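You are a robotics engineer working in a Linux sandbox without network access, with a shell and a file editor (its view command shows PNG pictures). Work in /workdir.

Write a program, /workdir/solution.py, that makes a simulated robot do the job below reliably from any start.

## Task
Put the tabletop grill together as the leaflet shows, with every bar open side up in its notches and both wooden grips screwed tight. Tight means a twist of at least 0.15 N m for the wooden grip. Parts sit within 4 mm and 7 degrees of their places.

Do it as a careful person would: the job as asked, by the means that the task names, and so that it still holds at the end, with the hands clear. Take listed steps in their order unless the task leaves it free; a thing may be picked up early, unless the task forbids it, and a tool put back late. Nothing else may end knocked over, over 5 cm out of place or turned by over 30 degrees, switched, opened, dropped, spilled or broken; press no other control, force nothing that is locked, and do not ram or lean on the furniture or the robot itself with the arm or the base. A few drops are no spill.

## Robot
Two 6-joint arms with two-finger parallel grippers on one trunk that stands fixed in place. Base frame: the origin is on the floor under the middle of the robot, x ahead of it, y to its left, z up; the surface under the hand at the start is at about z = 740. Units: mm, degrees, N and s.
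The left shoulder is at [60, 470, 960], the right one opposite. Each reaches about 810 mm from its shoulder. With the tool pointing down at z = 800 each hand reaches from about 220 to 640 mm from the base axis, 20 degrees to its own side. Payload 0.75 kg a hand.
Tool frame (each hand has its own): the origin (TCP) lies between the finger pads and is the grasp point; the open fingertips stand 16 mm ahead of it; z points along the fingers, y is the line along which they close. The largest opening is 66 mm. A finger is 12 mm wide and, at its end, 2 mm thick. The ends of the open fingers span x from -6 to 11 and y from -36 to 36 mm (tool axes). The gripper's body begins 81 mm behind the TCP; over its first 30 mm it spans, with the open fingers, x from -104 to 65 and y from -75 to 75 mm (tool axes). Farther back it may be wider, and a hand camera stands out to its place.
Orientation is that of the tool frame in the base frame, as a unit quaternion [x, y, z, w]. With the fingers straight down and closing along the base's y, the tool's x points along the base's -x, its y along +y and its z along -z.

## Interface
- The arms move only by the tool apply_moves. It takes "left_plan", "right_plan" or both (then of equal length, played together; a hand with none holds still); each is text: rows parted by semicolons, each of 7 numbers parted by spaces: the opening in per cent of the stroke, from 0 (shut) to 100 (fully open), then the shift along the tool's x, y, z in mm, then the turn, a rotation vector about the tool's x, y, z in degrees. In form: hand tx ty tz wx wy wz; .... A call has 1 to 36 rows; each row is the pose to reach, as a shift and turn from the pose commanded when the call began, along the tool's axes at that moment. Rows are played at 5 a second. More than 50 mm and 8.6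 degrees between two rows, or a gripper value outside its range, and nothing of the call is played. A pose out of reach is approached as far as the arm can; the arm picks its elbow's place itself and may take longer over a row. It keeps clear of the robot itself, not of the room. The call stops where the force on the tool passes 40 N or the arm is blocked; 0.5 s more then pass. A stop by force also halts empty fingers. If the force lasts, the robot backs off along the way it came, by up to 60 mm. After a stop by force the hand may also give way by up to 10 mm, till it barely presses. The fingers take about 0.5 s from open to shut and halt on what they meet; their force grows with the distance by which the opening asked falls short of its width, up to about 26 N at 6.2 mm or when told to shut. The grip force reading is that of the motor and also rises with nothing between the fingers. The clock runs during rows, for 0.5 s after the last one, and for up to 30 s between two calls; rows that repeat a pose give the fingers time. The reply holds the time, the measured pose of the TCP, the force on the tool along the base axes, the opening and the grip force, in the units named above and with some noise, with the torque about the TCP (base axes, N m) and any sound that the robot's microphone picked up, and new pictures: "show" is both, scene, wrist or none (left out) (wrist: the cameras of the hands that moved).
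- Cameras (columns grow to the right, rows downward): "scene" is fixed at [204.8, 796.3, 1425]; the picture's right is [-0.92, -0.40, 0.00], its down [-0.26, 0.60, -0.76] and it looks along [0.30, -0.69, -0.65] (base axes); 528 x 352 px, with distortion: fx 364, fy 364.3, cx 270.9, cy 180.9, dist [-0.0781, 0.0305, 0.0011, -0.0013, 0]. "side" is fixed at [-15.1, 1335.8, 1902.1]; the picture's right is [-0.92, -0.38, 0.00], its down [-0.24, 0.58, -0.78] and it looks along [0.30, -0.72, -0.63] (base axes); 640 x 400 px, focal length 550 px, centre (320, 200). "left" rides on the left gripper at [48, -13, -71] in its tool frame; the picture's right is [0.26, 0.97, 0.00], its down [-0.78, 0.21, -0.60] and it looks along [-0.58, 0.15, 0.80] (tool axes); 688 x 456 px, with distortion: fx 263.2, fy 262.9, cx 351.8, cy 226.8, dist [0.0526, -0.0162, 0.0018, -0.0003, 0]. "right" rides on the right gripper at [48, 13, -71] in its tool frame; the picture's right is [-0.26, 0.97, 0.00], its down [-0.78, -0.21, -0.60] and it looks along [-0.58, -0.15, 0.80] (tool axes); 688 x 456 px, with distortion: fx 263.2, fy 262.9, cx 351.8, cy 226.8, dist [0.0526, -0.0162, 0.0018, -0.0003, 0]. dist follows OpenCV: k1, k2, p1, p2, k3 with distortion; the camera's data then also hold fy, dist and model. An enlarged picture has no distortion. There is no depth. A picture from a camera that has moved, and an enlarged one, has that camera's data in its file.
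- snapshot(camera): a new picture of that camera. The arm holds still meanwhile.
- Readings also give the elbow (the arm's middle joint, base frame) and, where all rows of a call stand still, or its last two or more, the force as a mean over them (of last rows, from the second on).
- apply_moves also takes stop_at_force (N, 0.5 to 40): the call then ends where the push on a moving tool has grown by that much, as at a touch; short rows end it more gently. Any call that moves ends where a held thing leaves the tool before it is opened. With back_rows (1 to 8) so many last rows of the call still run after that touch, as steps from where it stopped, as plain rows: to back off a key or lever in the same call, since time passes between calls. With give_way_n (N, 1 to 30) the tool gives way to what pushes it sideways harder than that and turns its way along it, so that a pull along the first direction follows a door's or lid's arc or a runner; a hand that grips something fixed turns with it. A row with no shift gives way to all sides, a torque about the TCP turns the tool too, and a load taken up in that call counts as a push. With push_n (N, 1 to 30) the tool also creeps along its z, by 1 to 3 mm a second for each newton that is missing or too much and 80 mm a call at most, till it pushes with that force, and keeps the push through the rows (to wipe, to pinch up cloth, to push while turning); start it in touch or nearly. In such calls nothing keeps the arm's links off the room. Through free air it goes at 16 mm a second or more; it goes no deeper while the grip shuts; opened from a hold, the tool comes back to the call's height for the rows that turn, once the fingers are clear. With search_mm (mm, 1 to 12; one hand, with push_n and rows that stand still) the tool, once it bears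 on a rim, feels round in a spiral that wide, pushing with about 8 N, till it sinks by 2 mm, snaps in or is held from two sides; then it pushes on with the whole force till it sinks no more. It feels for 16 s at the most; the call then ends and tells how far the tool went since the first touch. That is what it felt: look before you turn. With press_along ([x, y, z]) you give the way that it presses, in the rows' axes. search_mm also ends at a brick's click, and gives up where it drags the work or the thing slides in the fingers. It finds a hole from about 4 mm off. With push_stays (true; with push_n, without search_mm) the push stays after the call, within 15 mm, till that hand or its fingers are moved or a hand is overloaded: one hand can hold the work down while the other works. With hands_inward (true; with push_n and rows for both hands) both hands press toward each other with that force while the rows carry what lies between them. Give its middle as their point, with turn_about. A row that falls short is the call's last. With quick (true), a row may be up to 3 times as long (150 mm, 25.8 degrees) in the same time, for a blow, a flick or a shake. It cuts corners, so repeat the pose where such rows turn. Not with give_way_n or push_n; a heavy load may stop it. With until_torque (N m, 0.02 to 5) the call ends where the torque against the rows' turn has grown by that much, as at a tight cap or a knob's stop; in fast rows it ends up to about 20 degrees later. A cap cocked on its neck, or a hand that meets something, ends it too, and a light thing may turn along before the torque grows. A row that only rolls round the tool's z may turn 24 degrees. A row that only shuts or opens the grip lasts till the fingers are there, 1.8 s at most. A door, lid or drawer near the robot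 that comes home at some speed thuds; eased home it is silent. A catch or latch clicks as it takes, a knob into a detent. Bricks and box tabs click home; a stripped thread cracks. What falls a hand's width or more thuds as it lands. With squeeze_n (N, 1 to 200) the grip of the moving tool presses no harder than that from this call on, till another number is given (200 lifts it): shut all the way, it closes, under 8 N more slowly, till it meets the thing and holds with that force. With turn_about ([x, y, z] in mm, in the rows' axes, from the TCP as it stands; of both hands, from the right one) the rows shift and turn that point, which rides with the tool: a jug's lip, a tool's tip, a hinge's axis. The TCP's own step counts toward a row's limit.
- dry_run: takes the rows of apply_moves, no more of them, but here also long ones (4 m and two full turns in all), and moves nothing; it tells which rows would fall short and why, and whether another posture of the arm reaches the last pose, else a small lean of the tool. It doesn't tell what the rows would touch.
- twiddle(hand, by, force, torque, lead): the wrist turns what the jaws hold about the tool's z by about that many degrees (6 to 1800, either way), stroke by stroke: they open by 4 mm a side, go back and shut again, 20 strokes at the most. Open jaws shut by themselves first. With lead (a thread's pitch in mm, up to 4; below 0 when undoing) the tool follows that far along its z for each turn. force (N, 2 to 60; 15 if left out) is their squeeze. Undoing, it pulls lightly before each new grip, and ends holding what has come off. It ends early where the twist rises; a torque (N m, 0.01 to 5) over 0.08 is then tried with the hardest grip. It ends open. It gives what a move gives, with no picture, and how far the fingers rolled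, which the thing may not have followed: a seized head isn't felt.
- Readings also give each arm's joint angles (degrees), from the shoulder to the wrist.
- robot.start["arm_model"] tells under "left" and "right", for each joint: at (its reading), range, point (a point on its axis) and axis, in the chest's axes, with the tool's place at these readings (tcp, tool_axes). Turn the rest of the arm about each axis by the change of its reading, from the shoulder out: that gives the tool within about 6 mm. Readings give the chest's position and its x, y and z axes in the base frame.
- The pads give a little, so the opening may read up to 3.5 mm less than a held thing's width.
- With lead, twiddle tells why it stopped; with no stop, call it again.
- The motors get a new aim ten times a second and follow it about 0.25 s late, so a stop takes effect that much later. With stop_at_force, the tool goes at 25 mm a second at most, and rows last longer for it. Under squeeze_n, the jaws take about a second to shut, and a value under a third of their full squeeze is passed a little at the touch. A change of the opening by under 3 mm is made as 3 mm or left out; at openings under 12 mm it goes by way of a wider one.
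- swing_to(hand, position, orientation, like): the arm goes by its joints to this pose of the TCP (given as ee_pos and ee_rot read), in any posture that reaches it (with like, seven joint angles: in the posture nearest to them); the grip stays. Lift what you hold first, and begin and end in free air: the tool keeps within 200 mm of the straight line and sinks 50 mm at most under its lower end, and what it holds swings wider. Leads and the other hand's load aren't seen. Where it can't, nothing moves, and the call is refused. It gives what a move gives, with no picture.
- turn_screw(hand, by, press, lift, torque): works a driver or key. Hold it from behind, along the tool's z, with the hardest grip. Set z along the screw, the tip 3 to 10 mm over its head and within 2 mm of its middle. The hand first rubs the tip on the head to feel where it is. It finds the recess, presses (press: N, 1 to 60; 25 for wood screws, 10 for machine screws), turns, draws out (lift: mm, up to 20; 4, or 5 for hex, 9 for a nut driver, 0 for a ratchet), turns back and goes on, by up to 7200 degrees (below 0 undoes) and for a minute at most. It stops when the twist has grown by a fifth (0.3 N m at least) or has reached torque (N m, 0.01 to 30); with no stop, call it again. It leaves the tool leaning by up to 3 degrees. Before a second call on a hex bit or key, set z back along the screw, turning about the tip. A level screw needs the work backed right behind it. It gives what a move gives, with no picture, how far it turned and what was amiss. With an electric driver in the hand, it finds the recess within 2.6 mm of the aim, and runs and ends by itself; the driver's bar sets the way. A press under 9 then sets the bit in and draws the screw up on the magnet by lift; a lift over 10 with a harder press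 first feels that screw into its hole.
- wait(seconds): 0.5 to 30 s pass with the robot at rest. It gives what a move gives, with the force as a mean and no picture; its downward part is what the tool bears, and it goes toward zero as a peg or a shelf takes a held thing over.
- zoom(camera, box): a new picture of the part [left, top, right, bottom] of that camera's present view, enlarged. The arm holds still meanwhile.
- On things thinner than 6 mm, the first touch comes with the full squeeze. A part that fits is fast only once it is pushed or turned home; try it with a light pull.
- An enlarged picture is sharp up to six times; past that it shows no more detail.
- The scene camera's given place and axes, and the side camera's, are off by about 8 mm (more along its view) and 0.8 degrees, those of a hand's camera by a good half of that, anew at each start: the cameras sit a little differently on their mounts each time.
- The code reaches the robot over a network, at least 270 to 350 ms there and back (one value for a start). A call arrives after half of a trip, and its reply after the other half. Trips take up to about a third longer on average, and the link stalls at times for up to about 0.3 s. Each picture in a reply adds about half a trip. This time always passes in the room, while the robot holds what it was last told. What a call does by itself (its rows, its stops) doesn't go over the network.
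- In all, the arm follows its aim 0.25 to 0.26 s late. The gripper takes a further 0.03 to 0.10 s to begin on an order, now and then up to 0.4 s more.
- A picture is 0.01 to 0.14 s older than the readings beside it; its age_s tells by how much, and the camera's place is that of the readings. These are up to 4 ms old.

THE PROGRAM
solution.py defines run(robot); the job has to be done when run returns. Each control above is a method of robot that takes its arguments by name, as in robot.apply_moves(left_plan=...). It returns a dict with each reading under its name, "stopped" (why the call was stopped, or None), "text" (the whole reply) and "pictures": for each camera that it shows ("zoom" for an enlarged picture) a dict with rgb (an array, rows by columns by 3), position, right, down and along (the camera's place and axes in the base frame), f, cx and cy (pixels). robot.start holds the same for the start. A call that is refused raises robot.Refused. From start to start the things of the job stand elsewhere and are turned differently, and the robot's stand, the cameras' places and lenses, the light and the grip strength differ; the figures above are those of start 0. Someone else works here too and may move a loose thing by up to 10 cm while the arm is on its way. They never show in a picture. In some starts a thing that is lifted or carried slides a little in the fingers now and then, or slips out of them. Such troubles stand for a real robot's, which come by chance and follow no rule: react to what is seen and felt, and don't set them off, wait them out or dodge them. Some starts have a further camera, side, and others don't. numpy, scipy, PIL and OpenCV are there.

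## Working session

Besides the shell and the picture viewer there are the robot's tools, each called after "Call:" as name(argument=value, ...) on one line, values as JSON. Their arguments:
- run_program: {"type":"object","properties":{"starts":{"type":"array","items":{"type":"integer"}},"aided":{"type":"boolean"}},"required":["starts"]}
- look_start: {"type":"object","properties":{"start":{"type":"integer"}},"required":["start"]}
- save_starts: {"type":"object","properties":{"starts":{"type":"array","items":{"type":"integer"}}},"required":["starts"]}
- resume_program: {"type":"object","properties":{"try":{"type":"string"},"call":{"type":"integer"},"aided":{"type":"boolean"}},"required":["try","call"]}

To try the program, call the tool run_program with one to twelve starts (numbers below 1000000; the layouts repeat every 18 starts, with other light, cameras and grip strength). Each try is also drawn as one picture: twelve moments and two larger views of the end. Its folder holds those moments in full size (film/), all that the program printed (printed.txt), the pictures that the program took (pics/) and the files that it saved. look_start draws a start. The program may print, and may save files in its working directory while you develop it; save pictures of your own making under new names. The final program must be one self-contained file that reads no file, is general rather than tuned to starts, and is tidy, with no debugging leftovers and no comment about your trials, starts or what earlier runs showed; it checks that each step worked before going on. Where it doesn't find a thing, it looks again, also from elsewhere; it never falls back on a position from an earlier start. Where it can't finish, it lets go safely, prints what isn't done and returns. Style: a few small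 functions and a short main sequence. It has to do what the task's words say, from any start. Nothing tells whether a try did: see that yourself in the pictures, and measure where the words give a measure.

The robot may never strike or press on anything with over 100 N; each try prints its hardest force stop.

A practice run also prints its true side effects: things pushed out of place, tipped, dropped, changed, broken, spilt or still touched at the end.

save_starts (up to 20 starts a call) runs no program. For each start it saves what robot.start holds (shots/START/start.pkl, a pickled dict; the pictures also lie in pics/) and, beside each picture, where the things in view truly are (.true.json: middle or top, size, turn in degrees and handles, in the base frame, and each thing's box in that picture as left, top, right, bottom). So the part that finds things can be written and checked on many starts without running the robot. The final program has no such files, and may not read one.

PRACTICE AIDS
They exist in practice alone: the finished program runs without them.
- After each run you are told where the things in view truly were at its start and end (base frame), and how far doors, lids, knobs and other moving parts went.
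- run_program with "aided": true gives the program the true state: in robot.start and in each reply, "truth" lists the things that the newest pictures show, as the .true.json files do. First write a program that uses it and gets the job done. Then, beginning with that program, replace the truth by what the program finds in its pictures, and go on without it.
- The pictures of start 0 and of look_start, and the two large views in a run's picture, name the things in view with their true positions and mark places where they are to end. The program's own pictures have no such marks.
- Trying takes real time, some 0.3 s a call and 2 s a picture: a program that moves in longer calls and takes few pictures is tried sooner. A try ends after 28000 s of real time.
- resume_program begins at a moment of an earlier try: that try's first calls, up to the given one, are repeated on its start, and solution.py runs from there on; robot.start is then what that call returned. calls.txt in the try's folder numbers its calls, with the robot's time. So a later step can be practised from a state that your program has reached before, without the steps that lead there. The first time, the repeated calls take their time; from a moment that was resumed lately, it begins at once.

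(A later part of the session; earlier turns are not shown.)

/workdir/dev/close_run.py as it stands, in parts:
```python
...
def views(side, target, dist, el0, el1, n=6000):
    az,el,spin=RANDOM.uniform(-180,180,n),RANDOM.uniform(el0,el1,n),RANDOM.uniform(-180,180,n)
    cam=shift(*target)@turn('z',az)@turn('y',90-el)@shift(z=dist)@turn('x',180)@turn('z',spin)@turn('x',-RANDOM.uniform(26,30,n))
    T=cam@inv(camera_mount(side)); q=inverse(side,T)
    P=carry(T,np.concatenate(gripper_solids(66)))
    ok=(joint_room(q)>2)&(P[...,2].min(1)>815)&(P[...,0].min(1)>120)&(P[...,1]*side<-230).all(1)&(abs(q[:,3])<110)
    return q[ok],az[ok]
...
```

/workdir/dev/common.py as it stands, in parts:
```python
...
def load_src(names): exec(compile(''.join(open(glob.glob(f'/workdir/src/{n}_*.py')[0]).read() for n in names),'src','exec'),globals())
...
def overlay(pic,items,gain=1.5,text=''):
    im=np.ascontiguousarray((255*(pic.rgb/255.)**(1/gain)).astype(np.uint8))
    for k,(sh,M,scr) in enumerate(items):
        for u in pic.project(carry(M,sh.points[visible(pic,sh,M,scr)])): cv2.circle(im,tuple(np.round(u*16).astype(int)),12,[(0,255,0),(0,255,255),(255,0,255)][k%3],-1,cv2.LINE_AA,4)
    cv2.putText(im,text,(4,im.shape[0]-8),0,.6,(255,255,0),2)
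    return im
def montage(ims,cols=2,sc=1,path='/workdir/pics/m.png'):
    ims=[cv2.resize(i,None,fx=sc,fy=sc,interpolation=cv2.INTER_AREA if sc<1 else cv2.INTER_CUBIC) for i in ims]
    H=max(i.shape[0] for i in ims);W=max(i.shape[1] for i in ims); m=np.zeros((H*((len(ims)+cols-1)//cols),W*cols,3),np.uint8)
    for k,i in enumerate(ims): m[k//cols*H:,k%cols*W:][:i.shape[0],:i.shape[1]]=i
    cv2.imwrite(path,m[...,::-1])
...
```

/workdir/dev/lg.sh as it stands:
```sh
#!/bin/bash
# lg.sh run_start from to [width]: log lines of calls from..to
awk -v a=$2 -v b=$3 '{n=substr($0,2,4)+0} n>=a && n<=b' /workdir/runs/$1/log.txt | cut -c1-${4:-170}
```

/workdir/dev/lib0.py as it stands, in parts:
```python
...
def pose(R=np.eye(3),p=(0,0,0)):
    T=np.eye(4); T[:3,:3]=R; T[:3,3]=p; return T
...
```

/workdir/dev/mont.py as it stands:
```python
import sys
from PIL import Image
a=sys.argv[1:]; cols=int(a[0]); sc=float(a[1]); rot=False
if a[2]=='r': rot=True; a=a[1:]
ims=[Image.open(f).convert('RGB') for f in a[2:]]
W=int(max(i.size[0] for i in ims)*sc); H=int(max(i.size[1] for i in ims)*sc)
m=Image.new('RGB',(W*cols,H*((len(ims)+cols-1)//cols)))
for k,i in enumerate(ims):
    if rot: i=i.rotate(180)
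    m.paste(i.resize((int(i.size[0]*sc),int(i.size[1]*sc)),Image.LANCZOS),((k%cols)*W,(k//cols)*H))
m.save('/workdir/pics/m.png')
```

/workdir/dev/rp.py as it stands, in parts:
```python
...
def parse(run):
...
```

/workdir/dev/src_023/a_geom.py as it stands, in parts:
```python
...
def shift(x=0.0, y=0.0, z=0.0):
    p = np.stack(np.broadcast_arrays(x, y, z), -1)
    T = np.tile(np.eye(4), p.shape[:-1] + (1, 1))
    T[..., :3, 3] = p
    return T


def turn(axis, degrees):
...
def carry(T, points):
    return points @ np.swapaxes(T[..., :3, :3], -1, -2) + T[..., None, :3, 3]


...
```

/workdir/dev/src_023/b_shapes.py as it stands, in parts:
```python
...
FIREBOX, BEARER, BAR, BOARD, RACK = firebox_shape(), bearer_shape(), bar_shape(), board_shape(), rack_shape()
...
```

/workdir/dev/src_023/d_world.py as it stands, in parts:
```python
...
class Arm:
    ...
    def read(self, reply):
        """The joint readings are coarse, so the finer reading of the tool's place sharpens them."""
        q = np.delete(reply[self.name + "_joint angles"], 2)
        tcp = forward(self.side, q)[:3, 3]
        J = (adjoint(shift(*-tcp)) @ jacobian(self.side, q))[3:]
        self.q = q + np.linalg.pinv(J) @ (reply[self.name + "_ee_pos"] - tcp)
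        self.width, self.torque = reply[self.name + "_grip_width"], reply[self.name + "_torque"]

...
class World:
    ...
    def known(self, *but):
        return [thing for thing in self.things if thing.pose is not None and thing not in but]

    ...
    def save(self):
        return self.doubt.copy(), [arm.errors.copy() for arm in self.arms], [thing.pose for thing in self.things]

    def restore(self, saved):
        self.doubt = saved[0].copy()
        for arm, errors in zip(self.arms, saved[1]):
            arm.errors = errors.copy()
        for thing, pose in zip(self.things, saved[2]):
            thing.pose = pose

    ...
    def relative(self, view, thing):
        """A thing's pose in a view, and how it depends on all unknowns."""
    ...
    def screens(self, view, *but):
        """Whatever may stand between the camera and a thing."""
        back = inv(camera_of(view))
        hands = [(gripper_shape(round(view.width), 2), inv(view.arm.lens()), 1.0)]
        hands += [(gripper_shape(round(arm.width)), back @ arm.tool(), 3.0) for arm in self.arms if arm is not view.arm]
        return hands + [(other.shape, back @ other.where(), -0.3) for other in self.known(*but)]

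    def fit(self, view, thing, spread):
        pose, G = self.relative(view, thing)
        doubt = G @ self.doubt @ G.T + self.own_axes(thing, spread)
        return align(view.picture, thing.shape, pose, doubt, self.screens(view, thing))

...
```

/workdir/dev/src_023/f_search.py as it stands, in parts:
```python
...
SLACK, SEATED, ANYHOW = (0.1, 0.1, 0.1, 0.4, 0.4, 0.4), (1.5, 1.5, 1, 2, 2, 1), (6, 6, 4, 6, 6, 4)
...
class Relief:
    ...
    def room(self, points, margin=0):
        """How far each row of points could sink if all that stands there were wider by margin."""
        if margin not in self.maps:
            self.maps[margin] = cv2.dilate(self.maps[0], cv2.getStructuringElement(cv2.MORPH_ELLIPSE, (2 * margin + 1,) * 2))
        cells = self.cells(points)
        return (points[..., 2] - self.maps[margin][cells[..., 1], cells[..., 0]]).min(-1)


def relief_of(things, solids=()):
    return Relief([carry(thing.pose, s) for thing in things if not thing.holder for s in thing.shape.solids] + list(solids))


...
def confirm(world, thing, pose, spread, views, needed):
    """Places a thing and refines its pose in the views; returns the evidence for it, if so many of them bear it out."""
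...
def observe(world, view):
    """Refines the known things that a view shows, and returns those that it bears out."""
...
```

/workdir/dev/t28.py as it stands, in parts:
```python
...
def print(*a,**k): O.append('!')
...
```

```bash
cd /workdir; dev/lg.sh 023_start64 630 650 230; grep -n "bar14" runs/023_start69/log.txt | grep -v " see " | cut -c1-170 | head -30; ls runs/023_start69/v00[0-5]* runs/023_start69/v040* runs/023_start64/v06[34]*
```

```text
[ 630  1168]     nudge left moved [ 0.1   1.95 -5.64] err [ 0.68  1.38 -0.02] max 1.6 elbow 62 F [3.5, -1.4, 4.0]
[ 631  1169]     nudge left moved [-1.09 -1.2  -4.81] err [-0.49  0.08 -0.28] max 0.6 elbow 62 F [1.1, -0.3, 3.3]
[ 632  1170]     nudge left moved [-1.28  0.82 -4.86] err [-1.88  1.01 -1.88] max 2.2 elbow 62 F [-7.9, 2.1, 3.5]
[ 633  1172]     nudge left moved [-0.81 -2.09 -2.34] err [-2.76 -1.24 -4.22] max 3.0 elbow 62 F [-14.1, 2.3, 2.5]
[ 634  1173]     nudge left moved [4.41 2.37 0.55] err [ 1.78  0.35 -3.65] max 1.9 elbow 62 F [-3.1, 0.7, 1.8]
[ 635  1174]     nudge left moved [-0.87 -0.04  4.41] err [0.85 1.16 0.73] max 1.5 elbow 61 F [-16.3, 4.7, 0.8]
[ 636  1175]     nudge left moved [ 0.08 -1.54  0.1 ] err [ 0.98 -0.27  0.83] max 1.0 elbow 61 F [5.6, -1.1, 2.0]
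[ 637  1176] picked w 15.2 [ 0.   -0.35  0.    1.1   0.    0.63]
[ 637  1176] lower bar8
[ 638  1178] STOPPED apply_moves stopped in row 6 (left hand): the held thing left the tool; the commanded pose is now the measured one
[ 638  1178]   text apply_moves ['stopped in row 6 (left hand): the held thing left the tool; the commanded pose is now the measured one']
[ 638  1178] TROUBLE stopped in row 6 (left hand): the held thing left the tool; the commanded pose is now the measured one
[ 640  1182]     move left 5 err [-1.06  1.16 -2.15] 0.44 dq [-0.02  0.04  0.35 -0.11 -0.02  0.21] F [-1.1, 0.2, -5.8] w 8.1
[ 641  1184]     move left 4 err [-0.24  0.27 -1.49] 0.36 dq [-0.05  0.26 -0.17  0.09  0.27 -0.08] F [-3.6, 1.0, -6.2] w 66.0
[ 641  1184] FIND bar8 (np.float64(527.0572428861194), np.float64(228.83359006972634))
[ 643  1187]     move left 3 err [ 1.31  1.27 -3.06] 0.11 dq [-0.22 -0.03  0.65  0.05 -0.58 -0.16] F [-12.7, 6.4, -5.0] w 66.0
[ 645  1188]   see 645 left f413 firebox0:265/0.90/0.5 rack2:203/0.50/1.0 pan3:133/0.83/0.2 bearer6:52/0.99/0.2 bearer7:112/0.85/0.2 bar9:168/0.97/0.3 bar11:158/0.85/0.1 bar12:148/0.91/0.1 bar14:60/1.00/0.6 grip15:85/0.89/0.2
[ 645  1188]   hunt bar8 8 lost
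[ 645  1188]   hunt bar8 3 c=[572.  289.7 746.3] yaw=-7.3 tilt=60.9
[ 645  1188] VERIFY bar8 [572.78 295.47 743.05] 0.49
[ 646  1195]     move left 8 err [ 0.6   0.56 -1.52] 0.52 dq [ 0.06  0.35 -0.54 -0.36  0.14  0.39] F [-7.4, -1.6, 2.7] w 66.0
[ 648  1196]   see 648 left f470 firebox0:328/0.89/0.9 rack2:83/0.45/0.5 pan3:72/0.93/0.1 bearer6:85/0.97/0.0 bar9:171/0.81/0.9
[ 648  1196]   hunt bar8 12 c=[572.  290.2 746.7] yaw=-7.2 tilt=60.8
[ 648  1196] verified True c=[572.  290.2 746.7] yaw=-7.2 tilt=60.8
[ 648  1196] route bar8 inf left [  0. -40.   0.  30.   0. -11.] goal
[ 648  1196] TROUBLE no bar can be brought to its place
[ 648  1196] route bar8 inf left [  0. -40.   0.  30.   0. -11.] goal
[ 648  1196] TROUBLE no bar can be brought to its place
[ 648  1196] route bar8 inf left [  0. -40.   0.  30.   0. -11.] goal
[ 648  1196] TROUBLE no bar can be brought to its place
[ 648  1196] route bar8 inf left [  0. -40.   0.  30.   0. -11.] goal
[ 648  1196] TROUBLE no bar can be brought to its place
[ 648  1196] route bar8 inf left [  0. -40.   0.  30.   0. -11.] goal
[ 648  1196] TROUBLE no bar can be brought to its place
[ 648  1196] route bar8 inf left [  0. -40.   0.  30.   0. -11.] goal
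[ 648  1196] TROUBLE no bar can be brought to its place
[ 648  1196] INSPECT
[ 649  1209]     move left 10 err [ 2.52 -0.39  0.01] 0.24 dq [-0.02  0.48 -0.77 -0.28  0.3   0.17] F [13.2, -6.0, 1.4] w 66.0
22:[  26    49]   hunt bar14 1 lost
28:[  26    49] FIND bar14 (np.float64(450.8159427570981), np.float64(336.1423319366145))
35:[  29    83]   hunt bar14 8 lost
55:[  39   114]   hunt bar14 3 c=[ 444.  -341.7  769.3] yaw=-177.4 tilt=3.8
56:[  39   114] VERIFY bar14 [ 443.98 -342.14  762.69] 1.0
59:[  42   122]   hunt bar14 12 lost
69:[  49   143]   hunt bar14 8 lost
70:[  49   143]   hunt bar14 3 lost
73:[  52   151]   hunt bar14 8 lost
74:[  52   151]   hunt bar14 3 c=[557.  442.9 756.4] yaw=1.6 tilt=3.0
75:[  52   151] VERIFY bar14 [556.73 443.16 749.84] 1.0
78:[  55   160]   hunt bar14 12 c=[556.8 443.2 763.6] yaw=-178.6 tilt=175.2
94:[  55   160] FOUND bar14 c=[556.8 443.2 763.6] yaw=-178.6 tilt=175.2
440:[ 368   729] route bar14 inf left [  0. -40.   0.  30.   0. -11.] relay [417. -37. 840.] 1.0
480:[ 405   800] REEXAMINE bar14 3 c=[556.2 443.3 764.3] yaw=-178.6 tilt=175.2
489:[ 408   807] route bar14 inf left [  0. -40.   0.  30.   0. -11.] relay [416. -67. 840.] 1.0
534:[ 443   865] route bar14 inf left [  0. -40.   0.  30.   0. -11.] relay [417. -37. 840.] 1.0
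579:[ 479   934] route bar14 inf left [  0. -40.   0.  30.   0. -11.] relay [419.  53. 840.] 1.0
621:[ 513   996] route bar14 inf left [  0. -40.   0.  30.   0. -11.] relay [417.  -7. 840.] 1.0
663:[ 547  1055] route bar14 inf left [  0. -40.   0.  30.   0. -11.] relay [419.  83. 840.] 1.0
708:[ 584  1111] route bar14 inf left [  0. -40.   0.  30.   0. -11.] relay [419.  82. 840.] 1.0
749:[ 618  1166] route bar14 inf left [  0. -40.   0.  30.   0. -11.] goal
788:[ 652  1226] route bar14 inf left [  0. -40.   0.  30.   0. -11.] relay [419.  83. 840.] 1.0
825:[ 684  1271] route bar14 inf left [  0. -40.   0.  30.   0. -11.] relay [441. 277. 754.] 1.0
827:[ 684  1271] route bar14 inf left [  0. -40.   0.  30.   0. -11.] relay [441. 277. 754.] 1.0
829:[ 684  1271] route bar14 inf left [  0. -40.   0.  30.   0. -11.] relay [441. 277. 754.] 1.0
831:[ 684  1271] route bar14 inf left [  0. -40.   0.  30.   0. -11.] relay [441. 277. 754.] 1.0
833:[ 684  1271] route bar14 inf left [  0. -40.   0.  30.   0. -11.] relay [441. 277. 754.] 1.0
835:[ 684  1271] route bar14 inf left [  0. -40.   0.  30.   0. -11.] relay [441. 277. 754.] 1.0
998:[ 847  1606] END bar14 c=[555.9 444.  765.4] yaw=-178.5 tilt=175.2
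runs/023_start64/v0645.jpg
runs/023_start64/v0648.jpg
runs/023_start69/v0026.jpg
runs/023_start69/v0029.jpg
runs/023_start69/v0032.jpg
runs/023_start69/v0035.jpg
runs/023_start69/v0039.jpg
runs/023_start69/v0042.jpg
runs/023_start69/v0046.jpg
runs/023_start69/v0049.jpg
runs/023_start69/v0052.jpg
runs/023_start69/v0055.jpg
runs/023_start69/v0059.jpg
runs/023_start69/v0403.jpg
runs/023_start69/v0405.jpg
runs/023_start69/v0408.jpg
```

```bash
cd /workdir/runs; python3 ../dev/mont.py 2 0.95 023_start64/v0645.jpg 023_start64/v0648.jpg 023_start69/v0052.jpg 023_start69/v0055.jpg 023_start69/v0408.jpg 023_start69/v0049.jpg
```

```text
(no output)
```

View /workdir/pics/m.png

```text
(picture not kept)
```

Call:
save_starts(starts=[54,57,60,63,64,68,69,71])

```text
shots/54: start.pkl, pics/000_scene.true.json, pics/000_right.true.json, pics/000_left.true.json, pics/000_side.true.json
shots/57: start.pkl, pics/000_scene.true.json, pics/000_right.true.json, pics/000_left.true.json, pics/000_side.true.json
shots/60: start.pkl, pics/000_scene.true.json, pics/000_right.true.json, pics/000_left.true.json, pics/000_side.true.json
shots/63: start.pkl, pics/000_scene.true.json, pics/000_right.true.json, pics/000_left.true.json, pics/000_side.true.json
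shots/64: start.pkl, pics/000_scene.true.json, pics/000_right.true.json, pics/000_left.true.json, pics/000_side.true.json
shots/68: start.pkl, pics/000_scene.true.json, pics/000_right.true.json, pics/000_left.true.json, pics/000_side.true.json
shots/69: start.pkl, pics/000_scene.true.json, pics/000_right.true.json, pics/000_left.true.json, pics/000_side.true.json
shots/71: start.pkl, pics/000_scene.true.json, pics/000_right.true.json, pics/000_left.true.json, pics/000_side.true.json
```

```bash
cd /workdir; dev/lg.sh 023_start57 139 162 200; dev/lg.sh 023_start57 371 376 200;  grep -n "grip15" runs/023_start57/log.txt | grep -v " see \|held" | cut -c1-170 | tail -22
```

```text
[ 139   287]   see 139 right f275 board1:258/0.98/0.4 pan3:373/0.86/0.1 cup4:154/0.63/0.2 gutter5:433/0.77/0.6 bearer6:243/0.69/0.1 bearer7:220/0.73/0.1 grip15:97/0.90/0.2 grip16:36/0.75/0.2
[ 139   287]   hunt firebox0 5 c=[445.6  73.9 787.5] yaw=-94.5 tilt=0.0
[ 139   287] relocated firebox0 c=[445.6  73.9 787.5] yaw=-94.5 tilt=0.0
[ 139   287] DRAGGED [445.55  73.89] -94.5 short 0.0
[ 139   287] route grip15 22.7 right [  0. -25.   0.  -2.   0. -29.] relay [445.  27. 790.] 1.0
[ 139   287] route grip16 inf left [  0.  -0.   0.   4.   0. -37.] goal
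[ 139   287] pick grip15 c=[ 664.1 -339.2  774.6] yaw=-2.1 tilt=0.1
[ 141   301]     move right 12 err [-2.83 -1.35 -1.44] 0.48 dq [-0.06 -0.23  0.58 -0.05  0.13 -0.08] F [0.9, 1.1, 3.6] w 65.6
[ 143   302]   see 143 right f275 board1:71/0.98/0.6 cup4:82/0.99/0.2 gutter5:76/0.86/0.2 bearer6:60/0.93/0.1 bearer7:29/0.97/0.1 grip15:94/0.91/0.3 grip16:72/0.70/0.3
[ 144   305]     move right 4 err [-1.39 -0.72 -1.71] 0.55 dq [ 0.03  0.11 -0.01 -0.31  0.42  0.21] F [-13.2, -2.5, 1.7] w 37.6
[ 145   306]     nudge right moved [1.66 0.74 0.82] err [ 0.25 -0.11 -0.91] max 0.3 elbow 70 F [-13.6, -3.4, 2.8]
[ 146   307]     nudge right moved [ 3.22  2.64 -8.71] err [-1.04  1.7   0.52] max 2.0 elbow 70 F [-14.6, -2.6, 3.0]
[ 147   308]     nudge right moved [ 6.85 -1.37 -9.96] err [ 1.78 -0.7  -0.62] max 2.1 elbow 67 F [-16.2, -3.5, 2.5]
[ 148   309]     nudge right moved [ 0.84  1.95 -5.32] err [-0.39  0.73  0.31] max 1.0 elbow 66 F [-15.6, -3.1, 2.0]
[ 149   310] picked w 26.0 [ 0.   -0.26  0.    0.5   0.    0.23]
[ 149   310] lower grip15
[ 150   314]     move left 10 err [ 0.76  0.34 -3.55] 0.34 dq [-0.17  0.23  0.46  0.12 -0.35 -0.2 ] F [8.4, -2.2, 6.7] w 66.0
[ 151   317] STOPPED apply_moves stopped in row 12 (right hand): the held thing left the tool; the commanded pose is now the measured one
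[ 151   317]   text apply_moves ['stopped in row 12 (right hand): the held thing left the tool; the commanded pose is now the measured one']
[ 151   317] TROUBLE stopped in row 12 (right hand): the held thing left the tool; the commanded pose is now the measured one
[ 153   321]     move right 5 err [ 0.8  -0.06 -4.74] 0.22 dq [-0.07  0.51 -0.07  0.09 -0.23 -0.17] F [14.9, 11.8, -1.0] w 8.0
[ 154   323]     move right 4 err [ 0.78 -1.55 -2.59] 0.39 dq [-0.05  0.09  0.3  -0.41 -0.26  0.15] F [14.1, 9.6, -0.4] w 66.0
[ 154   323] FIND grip15 (np.float64(562.4860895657225), np.float64(-94.1629256522858))
[ 156   327]     move right 5 err [0.26 0.06 0.71] 0.48 dq [ 0.04 -0.4   0.58 -0.14 -0.61  0.16] F [-0.6, -1.0, -7.2] w 66.0
[ 158   328]   see 158 right f469 firebox0:545/0.82/0.9 board1:136/0.99/0.6 cup4:154/0.92/0.1 gutter5:384/0.81/0.6 bearer6:245/0.76/0.7 bearer7:265/0.75/0.4 grip16:77/0.95/0.3
[ 158   328]   hunt grip15 4 lost
[ 158   328]   hunt grip15 3 c=[ 576.4 -172.7  761.5] yaw=-65.4 tilt=90.0
[ 158   328] VERIFY grip15 [ 601.23 -169.55  761.49] -0.0
[ 159   335]     move right 6 err [-1.75 -0.26 -0.41] 0.27 dq [ 0.07 -0.91  1.8  -0.1  -1.02  0.02] F [-20.0, -6.6, -1.7] w 66.0
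[ 161   336]   see 161 right f724 firebox0:61/0.66/1.1 gutter5:166/0.99/0.5 bearer6!:157/0.32/0.1 bearer7:152/0.48/0.2
[ 161   336]   hunt grip15 7 c=[ 575.8 -172.7  762.5] yaw=-149.0 tilt=89.0
[ 161   336] verified True c=[ 575.8 -172.7  762.5] yaw=-149.0 tilt=89.0
[ 161   336] route grip15 inf left [  0.  -0.   0.   4.   0. -37.] goal
[ 161   336] route grip16 inf left [  0.  -0.   0.   4.   0. -37.] goal
[ 161   336] TROUBLE no wooden grip can be brought to its place
[ 161   336] route grip15 inf left [  0.  -0.   0.   4.   0. -37.] goal
[ 161   336] route grip16 inf left [  0.  -0.   0.   4.   0. -37.] goal
[ 161   336] TROUBLE no wooden grip can be brought to its place
[ 161   336] route grip15 inf left [  0.  -0.   0.   4.   0. -37.] goal
[ 161   336] route grip16 inf left [  0.  -0.   0.   4.   0. -37.] goal
[ 161   336] TROUBLE no wooden grip can be brought to its place
[ 161   336] route grip15 inf left [  0.  -0.   0.   4.   0. -37.] goal
[ 161   336] route grip16 inf left [  0.  -0.   0.   4.   0. -37.] goal
[ 161   336] TROUBLE no wooden grip can be brought to its place
[ 161   336] route grip15 inf left [  0.  -0.   0.   4.   0. -37.] goal
[ 161   336] route grip16 inf left [  0.  -0.   0.   4.   0. -37.] goal
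[ 161   336] TROUBLE no wooden grip can be brought to its place
[ 161   336] route grip15 inf left [  0.  -0.   0.   4.   0. -37.] goal
[ 161   336] route grip16 inf left [  0.  -0.   0.   4.   0. -37.] goal
[ 161   336] TROUBLE no wooden grip can be brought to its place
[ 161   336] route grip15 inf left [  0.  -0.   0.   4.   0. -37.] goal
[ 161   336] route grip16 inf left [  0.  -0.   0.   4.   0. -37.] goal
[ 161   336] TROUBLE no wooden grip can be brought to its place
[ 161   336] route grip15 inf left [  0.  -0.   0.   4.   0. -37.] goal
[ 161   336] route grip16 inf left [  0.  -0.   0.   4.   0. -37.] goal
[ 161   336] TROUBLE no wooden grip can be brought to its place
[ 161   336] route grip15 inf left [  0.  -0.   0.   4.   0. -37.] goal
[ 161   336] route grip16 inf left [  0.  -0.   0.   4.   0. -37.] goal
[ 161   336] TROUBLE no wooden grip can be brought to its place
[ 161   336] route cup4 3.8 right [  0. -36.   0.  -3.   0. -21.] goal
[ 161   336] route pan3 6.8 right [  0.  40.   0.   0.   0. -23.] goal
[ 161   336] pick pan3 c=[ 466.2 -355.4  767.2] yaw=139.1 tilt=0.5
[ 162   371]     move right 7 err [1.06 1.65 1.  ] 0.15 dq [ 0.1   0.05 -0.35  0.08  0.15 -0.15] F [7.1, 6.1, -4.9] w 66.0
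[ 371   718]   see 371 right f534 firebox0:793/0.82/0.2 pan3:409/0.89/0.1 cup4:53/0.81/0.1 gutter5:430/0.95/0.2 bearer6:263/0.97/0.1 bearer7:248/0.89/0.1
[ 371   718] REEXAMINE grip15 3 c=[ 575.6 -173.1  762.9] yaw=-137.1 tilt=89.2
[ 372   722]     move right 8 err [ 2.55 -0.4   2.03] 0.39 dq [-0.03  0.36 -1.06 -0.42  0.62  0.1 ] F [-13.4, -8.7, 0.1] w 66.0
[ 374   723]   see 374 right f649 firebox0!:26/0.47/0.2 board1:67/1.00/0.8 grip15!:78/0.13/0.0
[ 374   723]   see 374 right f649 firebox0:26/0.66/0.2 board1:67/1.00/0.3
[ 374   723]   hunt grip15 1 c=[ 576.3 -164.4  762.6] yaw=-178.7 tilt=88.7
[ 374   723] relocated grip15 c=[ 576.3 -164.4  762.6] yaw=-178.7 tilt=88.7
[ 374   723] route bar8 22.9 left [  0. -16.   0.  20.  -7. -11.] goal
[ 374   723] route bar9 6.9 left [  0.  24.   0.   0.   0. -10.] goal
[ 374   723] route bar10 7.1 left [  0.  16.   0. -30.   0. -10.] goal
[ 374   723] route bar11 4.9 left [  0.  24.   0.   0.   0. -10.] goal
[ 374   723] route bar12 6.0 left [  0. -16.   0.  30.   0. -10.] goal
[ 374   723] route bar13 6.6 left [  0.  24.   0.   0.   0. -10.] goal
[ 374   723] route bar14 3.5 left [  0.  24.   0. -15.   0. -10.] goal
[ 374   723] pick bar14 c=[502.2 545.8 755.9] yaw=159.4 tilt=9.8
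[ 375   732]     move left 13 err [-0.   -0.02 -1.91] 0.31 dq [ 0.1   0.27 -0.04 -0.25 -0.05  0.22] F [-17.4, -0.4, 0.3] w 66.0
789:[ 643  1152] insert grip15 c=[ 396.8 -166.5  777.4] yaw=166.1 tilt=0.4
797:[ 650  1160] inserted 1.6 grip15 [-0.23  0.39  0.55 -1.67 -3.72  1.6 ]
803:[ 657  1168]   hunt grip15 2 c=[ 399.7 -163.8  773.9] yaw=165.9 tilt=0.2
804:[ 657  1168] relocated grip15 c=[ 399.7 -163.8  773.9] yaw=165.9 tilt=0.2
805:[ 657  1168] PUT grip15 c=[ 399.7 -163.8  773.9] yaw=165.9 tilt=0.2
806:[ 657  1168] route grip15 20.3 left [  0. -40.   0.  -4.   0. -30.] relay [526. 447. 748.] 1.0
808:[ 657  1168] pick grip15 c=[ 399.7 -163.8  773.9] yaw=165.9 tilt=0.2
824:[ 675  1212] lower grip15
837:[ 691  1249] insert grip15 c=[525.2 449.9 774. ] yaw=59.3 tilt=0.7
844:[ 697  1256] inserted 0.6 grip15 [-0.02 -0.24 -0.31  0.83 -0.36  0.64]
850:[ 704  1264]   hunt grip15 2 c=[527.3 448.3 773.5] yaw=59.3 tilt=0.2
851:[ 704  1264] relocated grip15 c=[527.3 448.3 773.5] yaw=59.3 tilt=0.2
852:[ 704  1264] PUT grip15 c=[527.3 448.3 773.5] yaw=59.3 tilt=0.2
853:[ 704  1264] route grip15 2.3 left [  0.  -0.   0.   4.   0. -37.] goal
855:[ 704  1264] pick grip15 c=[527.3 448.3 773.5] yaw=59.3 tilt=0.2
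869:[ 718  1288] lower grip15
877:[ 725  1307] insert grip15 c=[456.6 242.8 802.3] yaw=-94.4 tilt=0.5 seat0 [-0.4   0.37 -0.12 -2.36 -0.92 18.23]
887:[ 734  1318] inserted 5.7 grip15 [-0.01 -0.05  0.22 -1.96 -1.04  5.67]
911:[ 767  1393]   hunt grip15 2 c=[456.4 241.3 784.9] yaw=-94.2 tilt=0.5 seat0 [ 0.4  -0.26  0.02 -0.5  -0.74  0.78]
912:[ 767  1393] relocated grip15 c=[456.4 241.3 784.9] yaw=-94.2 tilt=0.5 seat0 [ 0.4  -0.26  0.02 -0.5  -0.74  0.78]
913:[ 767  1393] PUT grip15 c=[456.4 241.3 784.9] yaw=-94.2 tilt=0.5 seat0 [ 0.4  -0.26  0.02 -0.5  -0.74  0.78]
1069:[ 909  1667] END grip15 c=[456.4 241.2 784.8] yaw=-94.2 tilt=0.4 seat0 [ 0.33 -0.27  0.01 -0.51 -0.7   0.74]
```

```bash
cd /workdir; dev/lg.sh 023_start64 160 223 190 | grep -v "nudge\|  move "
```

```text
[ 160   341]   see 158 left f275 firebox0:232/0.78/0.6 rack2!:221/0.32/0.3 bar8:376/0.94/1.0 bar9:215/0.84/0.4 bar10!:71/0.17/0.7 bar11!:33/0.35/0.5 bar12:32/1.00/0.0 bar13:92/0.82/0.1 bar14
[ 160   341]   see 160 right f804 firebox0:85/0.78/0.2 rack2:161/0.76/0.4 bar8:305/0.61/0.3 bar9:255/0.58/0.6 bar10:171/0.74/1.0 bar11:169/0.71/0.5 bar12:172/0.82/0.4 bar13:185/0.78/0.1
[ 160   341]   hunt grip15 2 c=[426.  302.5 765.3] yaw=-23.7 tilt=0.5
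[ 160   341] relocated grip15 c=[426.  302.5 765.3] yaw=-23.7 tilt=0.5
[ 160   341] PUT grip15 c=[426.  302.5 765.3] yaw=-23.7 tilt=0.5
[ 160   341] route grip15 0.6 left [  0.  -0.   0.   4.   0. -37.] goal
[ 160   341] route grip16 42.8 right [ -0. -90.  -0.  -7.   0. -35.] relay [ 425. -221.  761.] 0.0
[ 160   341] route grip16 33.1 right [ -0. -90.  -0.  -7.   0. -35.] relay [ 409. -223.  761.] 0.0
[ 160   341] pick grip16 c=[ 676.6 -344.   762.6] yaw=-61.1 tilt=90.6
[ 164   363]   see 164 right f275 firebox0:614/0.72/1.5 board1:85/0.72/0.6 pan3:103/0.87/0.0 cup4:154/0.71/0.5 gutter5:352/0.66/0.8 bearer6:165/0.58/0.3 bearer7:226/0.61/0.2 grip16:89/0.74/0
[ 176   378] picked w 26.4 [ 0.   -0.09  0.   -0.39  0.   -0.58]
[ 176   378] lower grip16
[ 180   388]   see 180 right f275 pan3:110/0.76/0.7 gutter5:117/0.68/0.6 bearer7:36/0.72/0.4 grip16:73/0.83/1.3
[ 180   388]     held grip16 [-0.   -0.2   0.03  0.33  0.1  -1.62] c=[ 417.1 -243.5  769.4] yaw=99.2 tilt=90.4 sd [0.63 1.43 0.76 1.2  0.39 0.43]
[ 184   396]   see 184 left f950 board1:68/0.78/0.7 pan3:87/0.90/1.3 gutter5:111/0.87/0.5 bearer6!:47/0.35/0.2 bearer7:70/0.91/0.3 grip16:70/0.93/0.9
[ 184   396]     held grip16 [ 0.   -0.72  0.07  0.31  0.02 -1.05] c=[ 415.8 -244.6  766.7] yaw=-127.4 tilt=89.8 sd [0.54 0.79 0.76 0.7  0.32 0.41]
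[ 184   396] insert grip16 c=[ 415.8 -244.6  766.7] yaw=-127.4 tilt=89.8
[ 188   401] inserted 1.2 grip16 [ 0.    0.2   0.56 -1.18  2.26 -0.47]
[ 188   401] let_go c=[ 418.2 -245.8  762.6] yaw=36.0 tilt=90.2
[ 195   410]   see 193 right f275 board1:47/1.00/0.1 pan3:228/0.81/0.1 gutter5:310/0.83/0.2 bearer7:123/0.87/0.2
[ 195   410]   see 195 left f940 board1:89/0.72/0.0 pan3:223/0.89/0.2 gutter5:113/1.00/0.4 bearer6:49/0.94/0.3 bearer7:72/0.93/0.1
[ 195   410]   hunt grip16 2 c=[ 414.4 -247.8  762.2] yaw=-119.4 tilt=89.3
[ 195   410] relocated grip16 c=[ 414.4 -247.8  762.2] yaw=-119.4 tilt=89.3
[ 195   410] PUT grip16 c=[ 414.4 -247.8  762.2] yaw=-119.4 tilt=89.3
[ 195   410] route grip16 15.0 right [  0.  50.   0.   6.   0. -32.] relay [ 408. -248.  748.] 1.0
[ 195   410] pick grip16 c=[ 414.4 -247.8  762.2] yaw=-119.4 tilt=89.3
[ 199   423]   see 199 right f275 firebox0:740/0.53/0.5 board1:51/1.00/0.2 pan3:207/0.79/0.2 gutter5:297/0.71/0.8 bearer6:78/0.65/0.4 bearer7:117/0.77/0.1 grip16!:78/0.43/1.0
[ 199   423]   see 199 right f275 firebox0:740/0.54/0.1 board1:51/1.00/0.1 pan3:207/0.79/0.2 gutter5:310/0.74/0.4 bearer6:79/0.65/0.3 bearer7:117/0.77/0.1
[ 199   423]   hunt grip16 1 lost
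[ 199   423]   hunt grip16 4 lost
[ 199   423]   hunt grip16 3 lost
[ 199   423] FIND grip16 (np.float64(407.34390919557944), np.float64(-223.72690234724712))
[ 202   432]   see 202 right f415 firebox0:361/0.86/0.7 board1:134/1.00/0.4 pan3:338/0.81/0.2 gutter5:183/0.78/0.1 bearer6:123/0.92/0.1 bearer7:118/0.86/0.0
[ 202   432]   hunt grip16 4 lost
[ 202   432]   hunt grip16 2 c=[ 414.2 -247.6  761.5] yaw=133.0 tilt=90.0
[ 202   432] VERIFY grip16 [ 407.21 -223.6   761.54] -0.0
[ 205   440]   see 205 right f593 firebox0:51/0.74/0.9 board1:84/0.58/0.6 pan3:86/1.00/0.5 gutter5:174/0.66/0.1 bearer6:124/0.90/0.1 bearer7:137/0.92/0.3
[ 205   440]   hunt grip16 8 c=[ 414.4 -246.9  762. ] yaw=103.7 tilt=90.1
[ 205   440] verified True c=[ 414.4 -246.9  762. ] yaw=103.7 tilt=90.1
[ 205   440] relocated grip16 c=[ 414.4 -246.9  762. ] yaw=103.7 tilt=90.1
[ 208   446]   see 208 right f275 firebox0:739/0.57/0.7 board1:51/1.00/0.2 pan3:207/0.79/0.1 gutter5:309/0.76/0.8 bearer6:82/0.72/0.3 bearer7:122/0.72/0.1 grip16!:77/0.50/0.2
[ 208   446]   see 208 right f275 firebox0:739/0.61/0.2 board1:51/1.00/0.1 pan3:207/0.79/0.1 gutter5:309/0.82/0.5 bearer6:82/0.72/0.2 bearer7:122/0.73/0.1
[ 208   446]   hunt grip16 1 lost
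[ 208   446]   hunt grip16 4 lost
[ 208   446]   hunt grip16 3 c=[ 404.6 -216.9  760.1] yaw=-52.1 tilt=87.6
[ 208   446] VERIFY grip16 [ 398.06 -192.79  759.03] 0.04
[ 211   454]   see 211 right f744 firebox0:36/0.86/0.3 board1:65/0.82/0.2 pan3:77/0.99/0.2 gutter5:48/0.96/0.1 bearer6:64/0.90/0.3 bearer7:65/0.83/0.1
[ 211   454]   hunt grip16 7 c=[ 416.9 -259.2  761.5] yaw=144.3 tilt=90.0
[ 211   454] verified True c=[ 416.9 -259.2  761.5] yaw=144.3 tilt=90.0
[ 211   454] relocated grip16 c=[ 416.9 -259.2  761.5] yaw=144.3 tilt=90.0
[ 211   454] TROUBLE the wooden grip has moved
[ 211   454] route grip16 33.3 right [  0. -65.   0.  -6.   0. -32.] relay [422. -65. 771.] 0.0
[ 211   454] pick grip16 c=[ 416.9 -259.2  761.5] yaw=144.3 tilt=90.0
[ 215   471]   see 215 right f275 firebox0:164/0.81/0.4 board1:103/1.00/0.5 pan3:254/0.90/0.2 cup4:42/1.00/0.3 gutter5:418/0.94/0.2 bearer6:72/0.80/0.1 bearer7:173/0.74/0.2 grip16!:77/0.52/1
[ 215   471]   see 215 right f275 firebox0:163/0.87/0.2 board1:104/1.00/0.2 pan3:266/0.91/0.2 cup4:42/1.00/0.2 gutter5:418/0.94/0.1 bearer6:72/0.80/0.1 bearer7:173/0.75/0.1
[ 215   471]   hunt grip16 1 c=[ 414.8 -247.3  762.4] yaw=100.7 tilt=89.1
[ 215   471] relocated grip16 c=[ 414.8 -247.3  762.4] yaw=100.7 tilt=89.1
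[ 215   471] TROUBLE the wooden grip has moved
[ 215   471] route grip16 inf left [  0.  -0.   0.   4.   0. -37.] goal
[ 215   471] TROUBLE no wooden grip can be brought to its place
[ 215   471] route grip16 inf left [  0.  -0.   0.   4.   0. -37.] goal
[ 215   471] TROUBLE no wooden grip can be brought to its place
[ 215   471] route grip16 52.3 right [  0. 135.   0.   4.   0. -34.] relay [ 421. -105.  771.] -0.0
[ 215   471] pick grip16 c=[ 414.8 -247.3  762.4] yaw=100.7 tilt=89.1
[ 219   492]   see 219 right f275 board1:93/0.99/0.8 pan3:164/0.97/0.1 gutter5:188/0.67/0.1 bearer6:57/0.94/0.1 bearer7:181/0.94/0.1 grip16!:95/0.53/0.8
[ 219   492]   see 219 right f275 board1:93/0.97/0.1 pan3:164/0.97/0.1 gutter5:188/0.68/0.1 bearer6:57/0.94/0.1 bearer7:181/0.94/0.1
[ 219   492]   hunt grip16 1 lost
[ 219   492]   hunt grip16 4 lost
[ 219   492]   hunt grip16 3 c=[ 414.5 -247.3  761.6] yaw=99.0 tilt=90.0
[ 219   492] VERIFY grip16 [ 406.96 -223.45  761.6 ] -0.0
[ 222   500]   see 222 right f638 board1:55/1.00/0.6 pan3:169/0.91/0.1 gutter5:95/0.81/0.1 bearer6:27/0.84/0.1 bearer7:52/0.91/0.1
[ 222   500]   hunt grip16 7 c=[ 414.5 -247.6  761.9] yaw=51.4 tilt=90.0
[ 222   500] verified True c=[ 414.5 -247.6  761.9] yaw=51.4 tilt=90.0
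[ 222   500] relocated grip16 c=[ 414.5 -247.6  761.9] yaw=51.4 tilt=90.0
[ 222   500] TROUBLE the wooden grip has moved
[ 222   500] route grip16 inf left [  0.  -0.   0.   4.   0. -37.] goal
[ 222   500] TROUBLE no wooden grip can be brought to its place
[ 222   500] route cup4 3.8 right [  0. -36.   0.  -3.   0. -21.] goal
[ 222   500] route pan3 6.6 right [  0.  24.   0.  -8.   0. -22.] goal
[ 222   500] pick pan3 c=[ 495.7 -317.4  767.5] yaw=3.7 tilt=0.4
```

```bash
cd /workdir/runs; python3 ../dev/mont.py 2 0.95 023_start64/v0199.jpg 023_start64/v0205.jpg 023_start64/v0208.jpg 023_start64/v0211.jpg 023_start57/v0158.jpg 023_start57/v0161.jpg
```

```text
(no output)
```

View /workdir/pics/m.png

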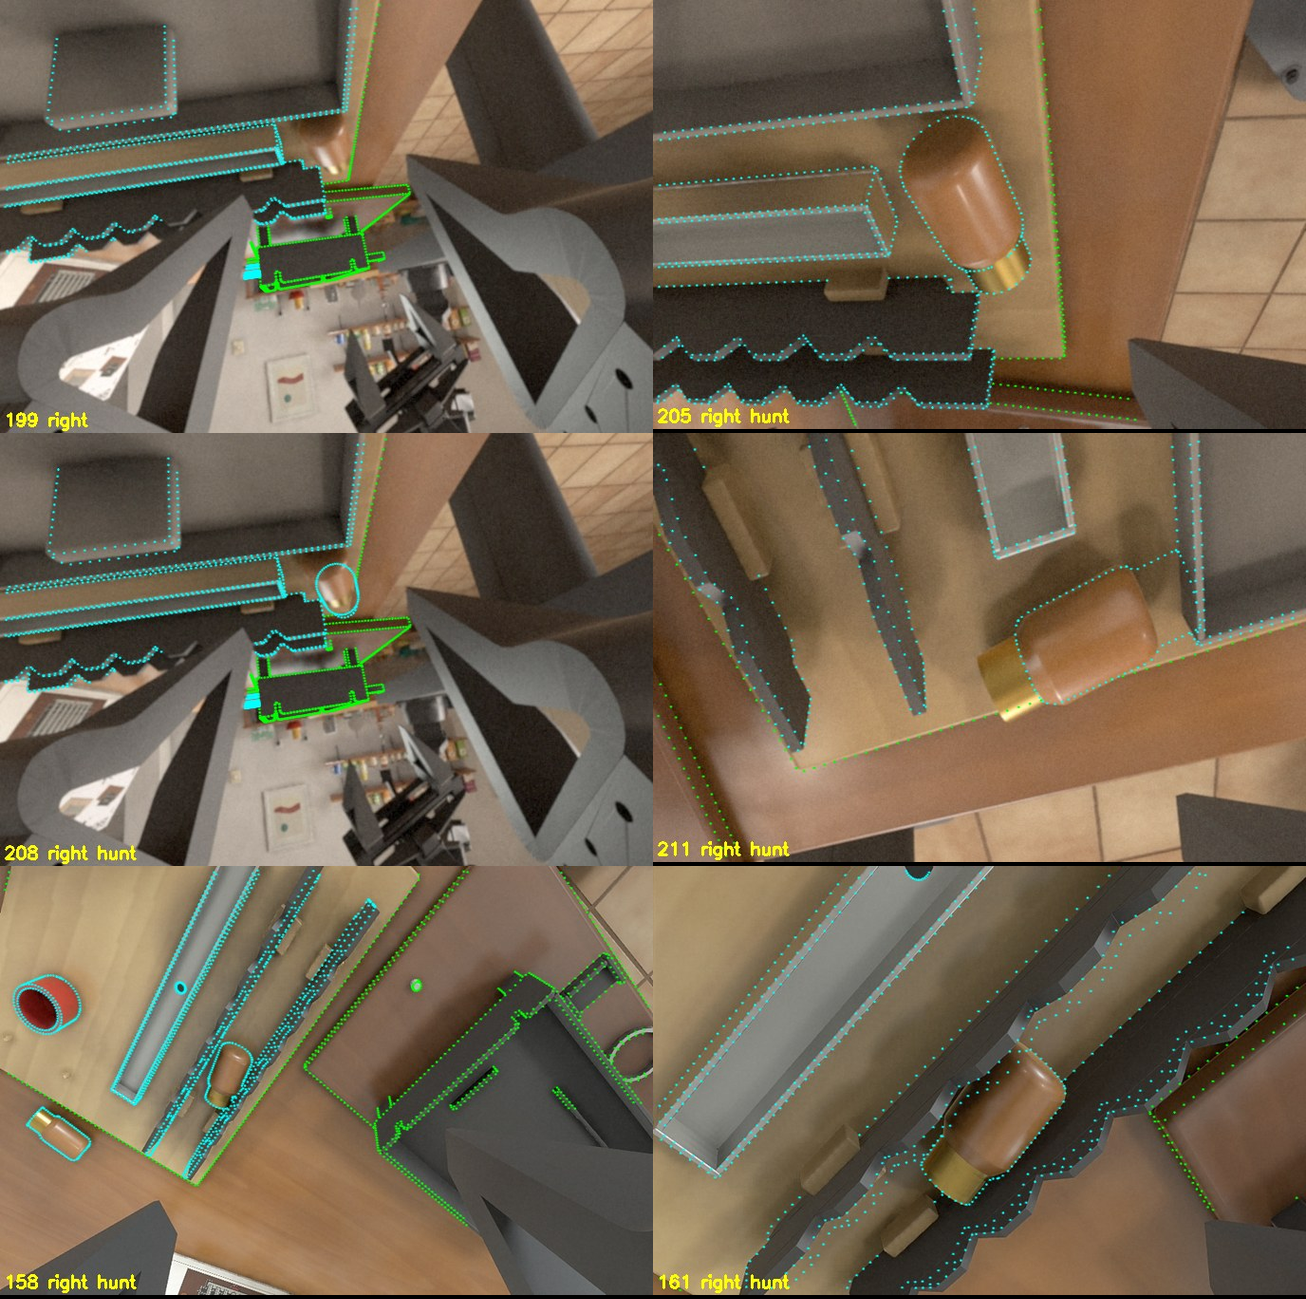

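```bash
cd /workdir/dev; cat > t51.py <<'E'
exec(open('common.py').read()); load_src('abcdefghijkl'); exec(open('rp.py').read())
np.set_printoptions(precision=2,suppress=True,linewidth=200)
calls,view,state=parse('023_start69'); w=state(56)
t=w.things[14]; t.pose=None; views=[view(52),view(55)]
for v in views: observe(w,v)
ims=[]
relief=relief_of(w.known())
for name,P in (('up',shift(556,443.5,752)@turn('z',1.4)@turn('y',3)@shift(*-BAR.middle)),('up2',shift(557,443,756.4)@turn('z',1.6)@shift(*-BAR.middle)),('down',shift(556.8,443.2,763.6)@turn('z',181.4)@turn('x',180)@shift(*-BAR.middle))):
    b=w.save(); ev=confirm(w,t,P,ANYHOW,views[::-1],2)
    print(name,ev,carry(t.pose,BAR.middle[None]),t.pose[:3,0],t.pose[:3,2],'room',relief.room(carry(t.pose,BAR.skin)))
    for v in views:
        f=w.fit(v,t,SLACK); print('   ',f.count,f.quality)
    v=views[1]; im=overlay(v.picture,[(BAR,w.relative(v,t)[0],w.screens(v,t))],1.3,name); ims.append(im[100:400,170:470])
    w.restore(b)
ims.append(overlay(v.picture,[],1.3)[100:400,170:470])
montage(ims,2,2.2)
E
timeout 550 python3 t51.py
```

```text
up 252.27221364784236 [[556.57 444.67 752.45]] [ 1.    0.03 -0.03] [ 0.03 -0.01  1.  ] room -1.7397900139474132
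    276 0.8476231
    384 0.9895833
up2 253.7516291542053 [[556.52 444.34 752.75]] [ 1.    0.03 -0.03] [0.03 0.06 1.  ] room -4.746998113728523
    274 0.8024032
    384 0.984375
down 260.5530485897064 [[557.12 443.99 764.36]] [-1.   -0.03  0.03] [-0.03  0.08 -1.  ] room 5.321949140553329
    314 0.9697079
    331 0.8857975
```

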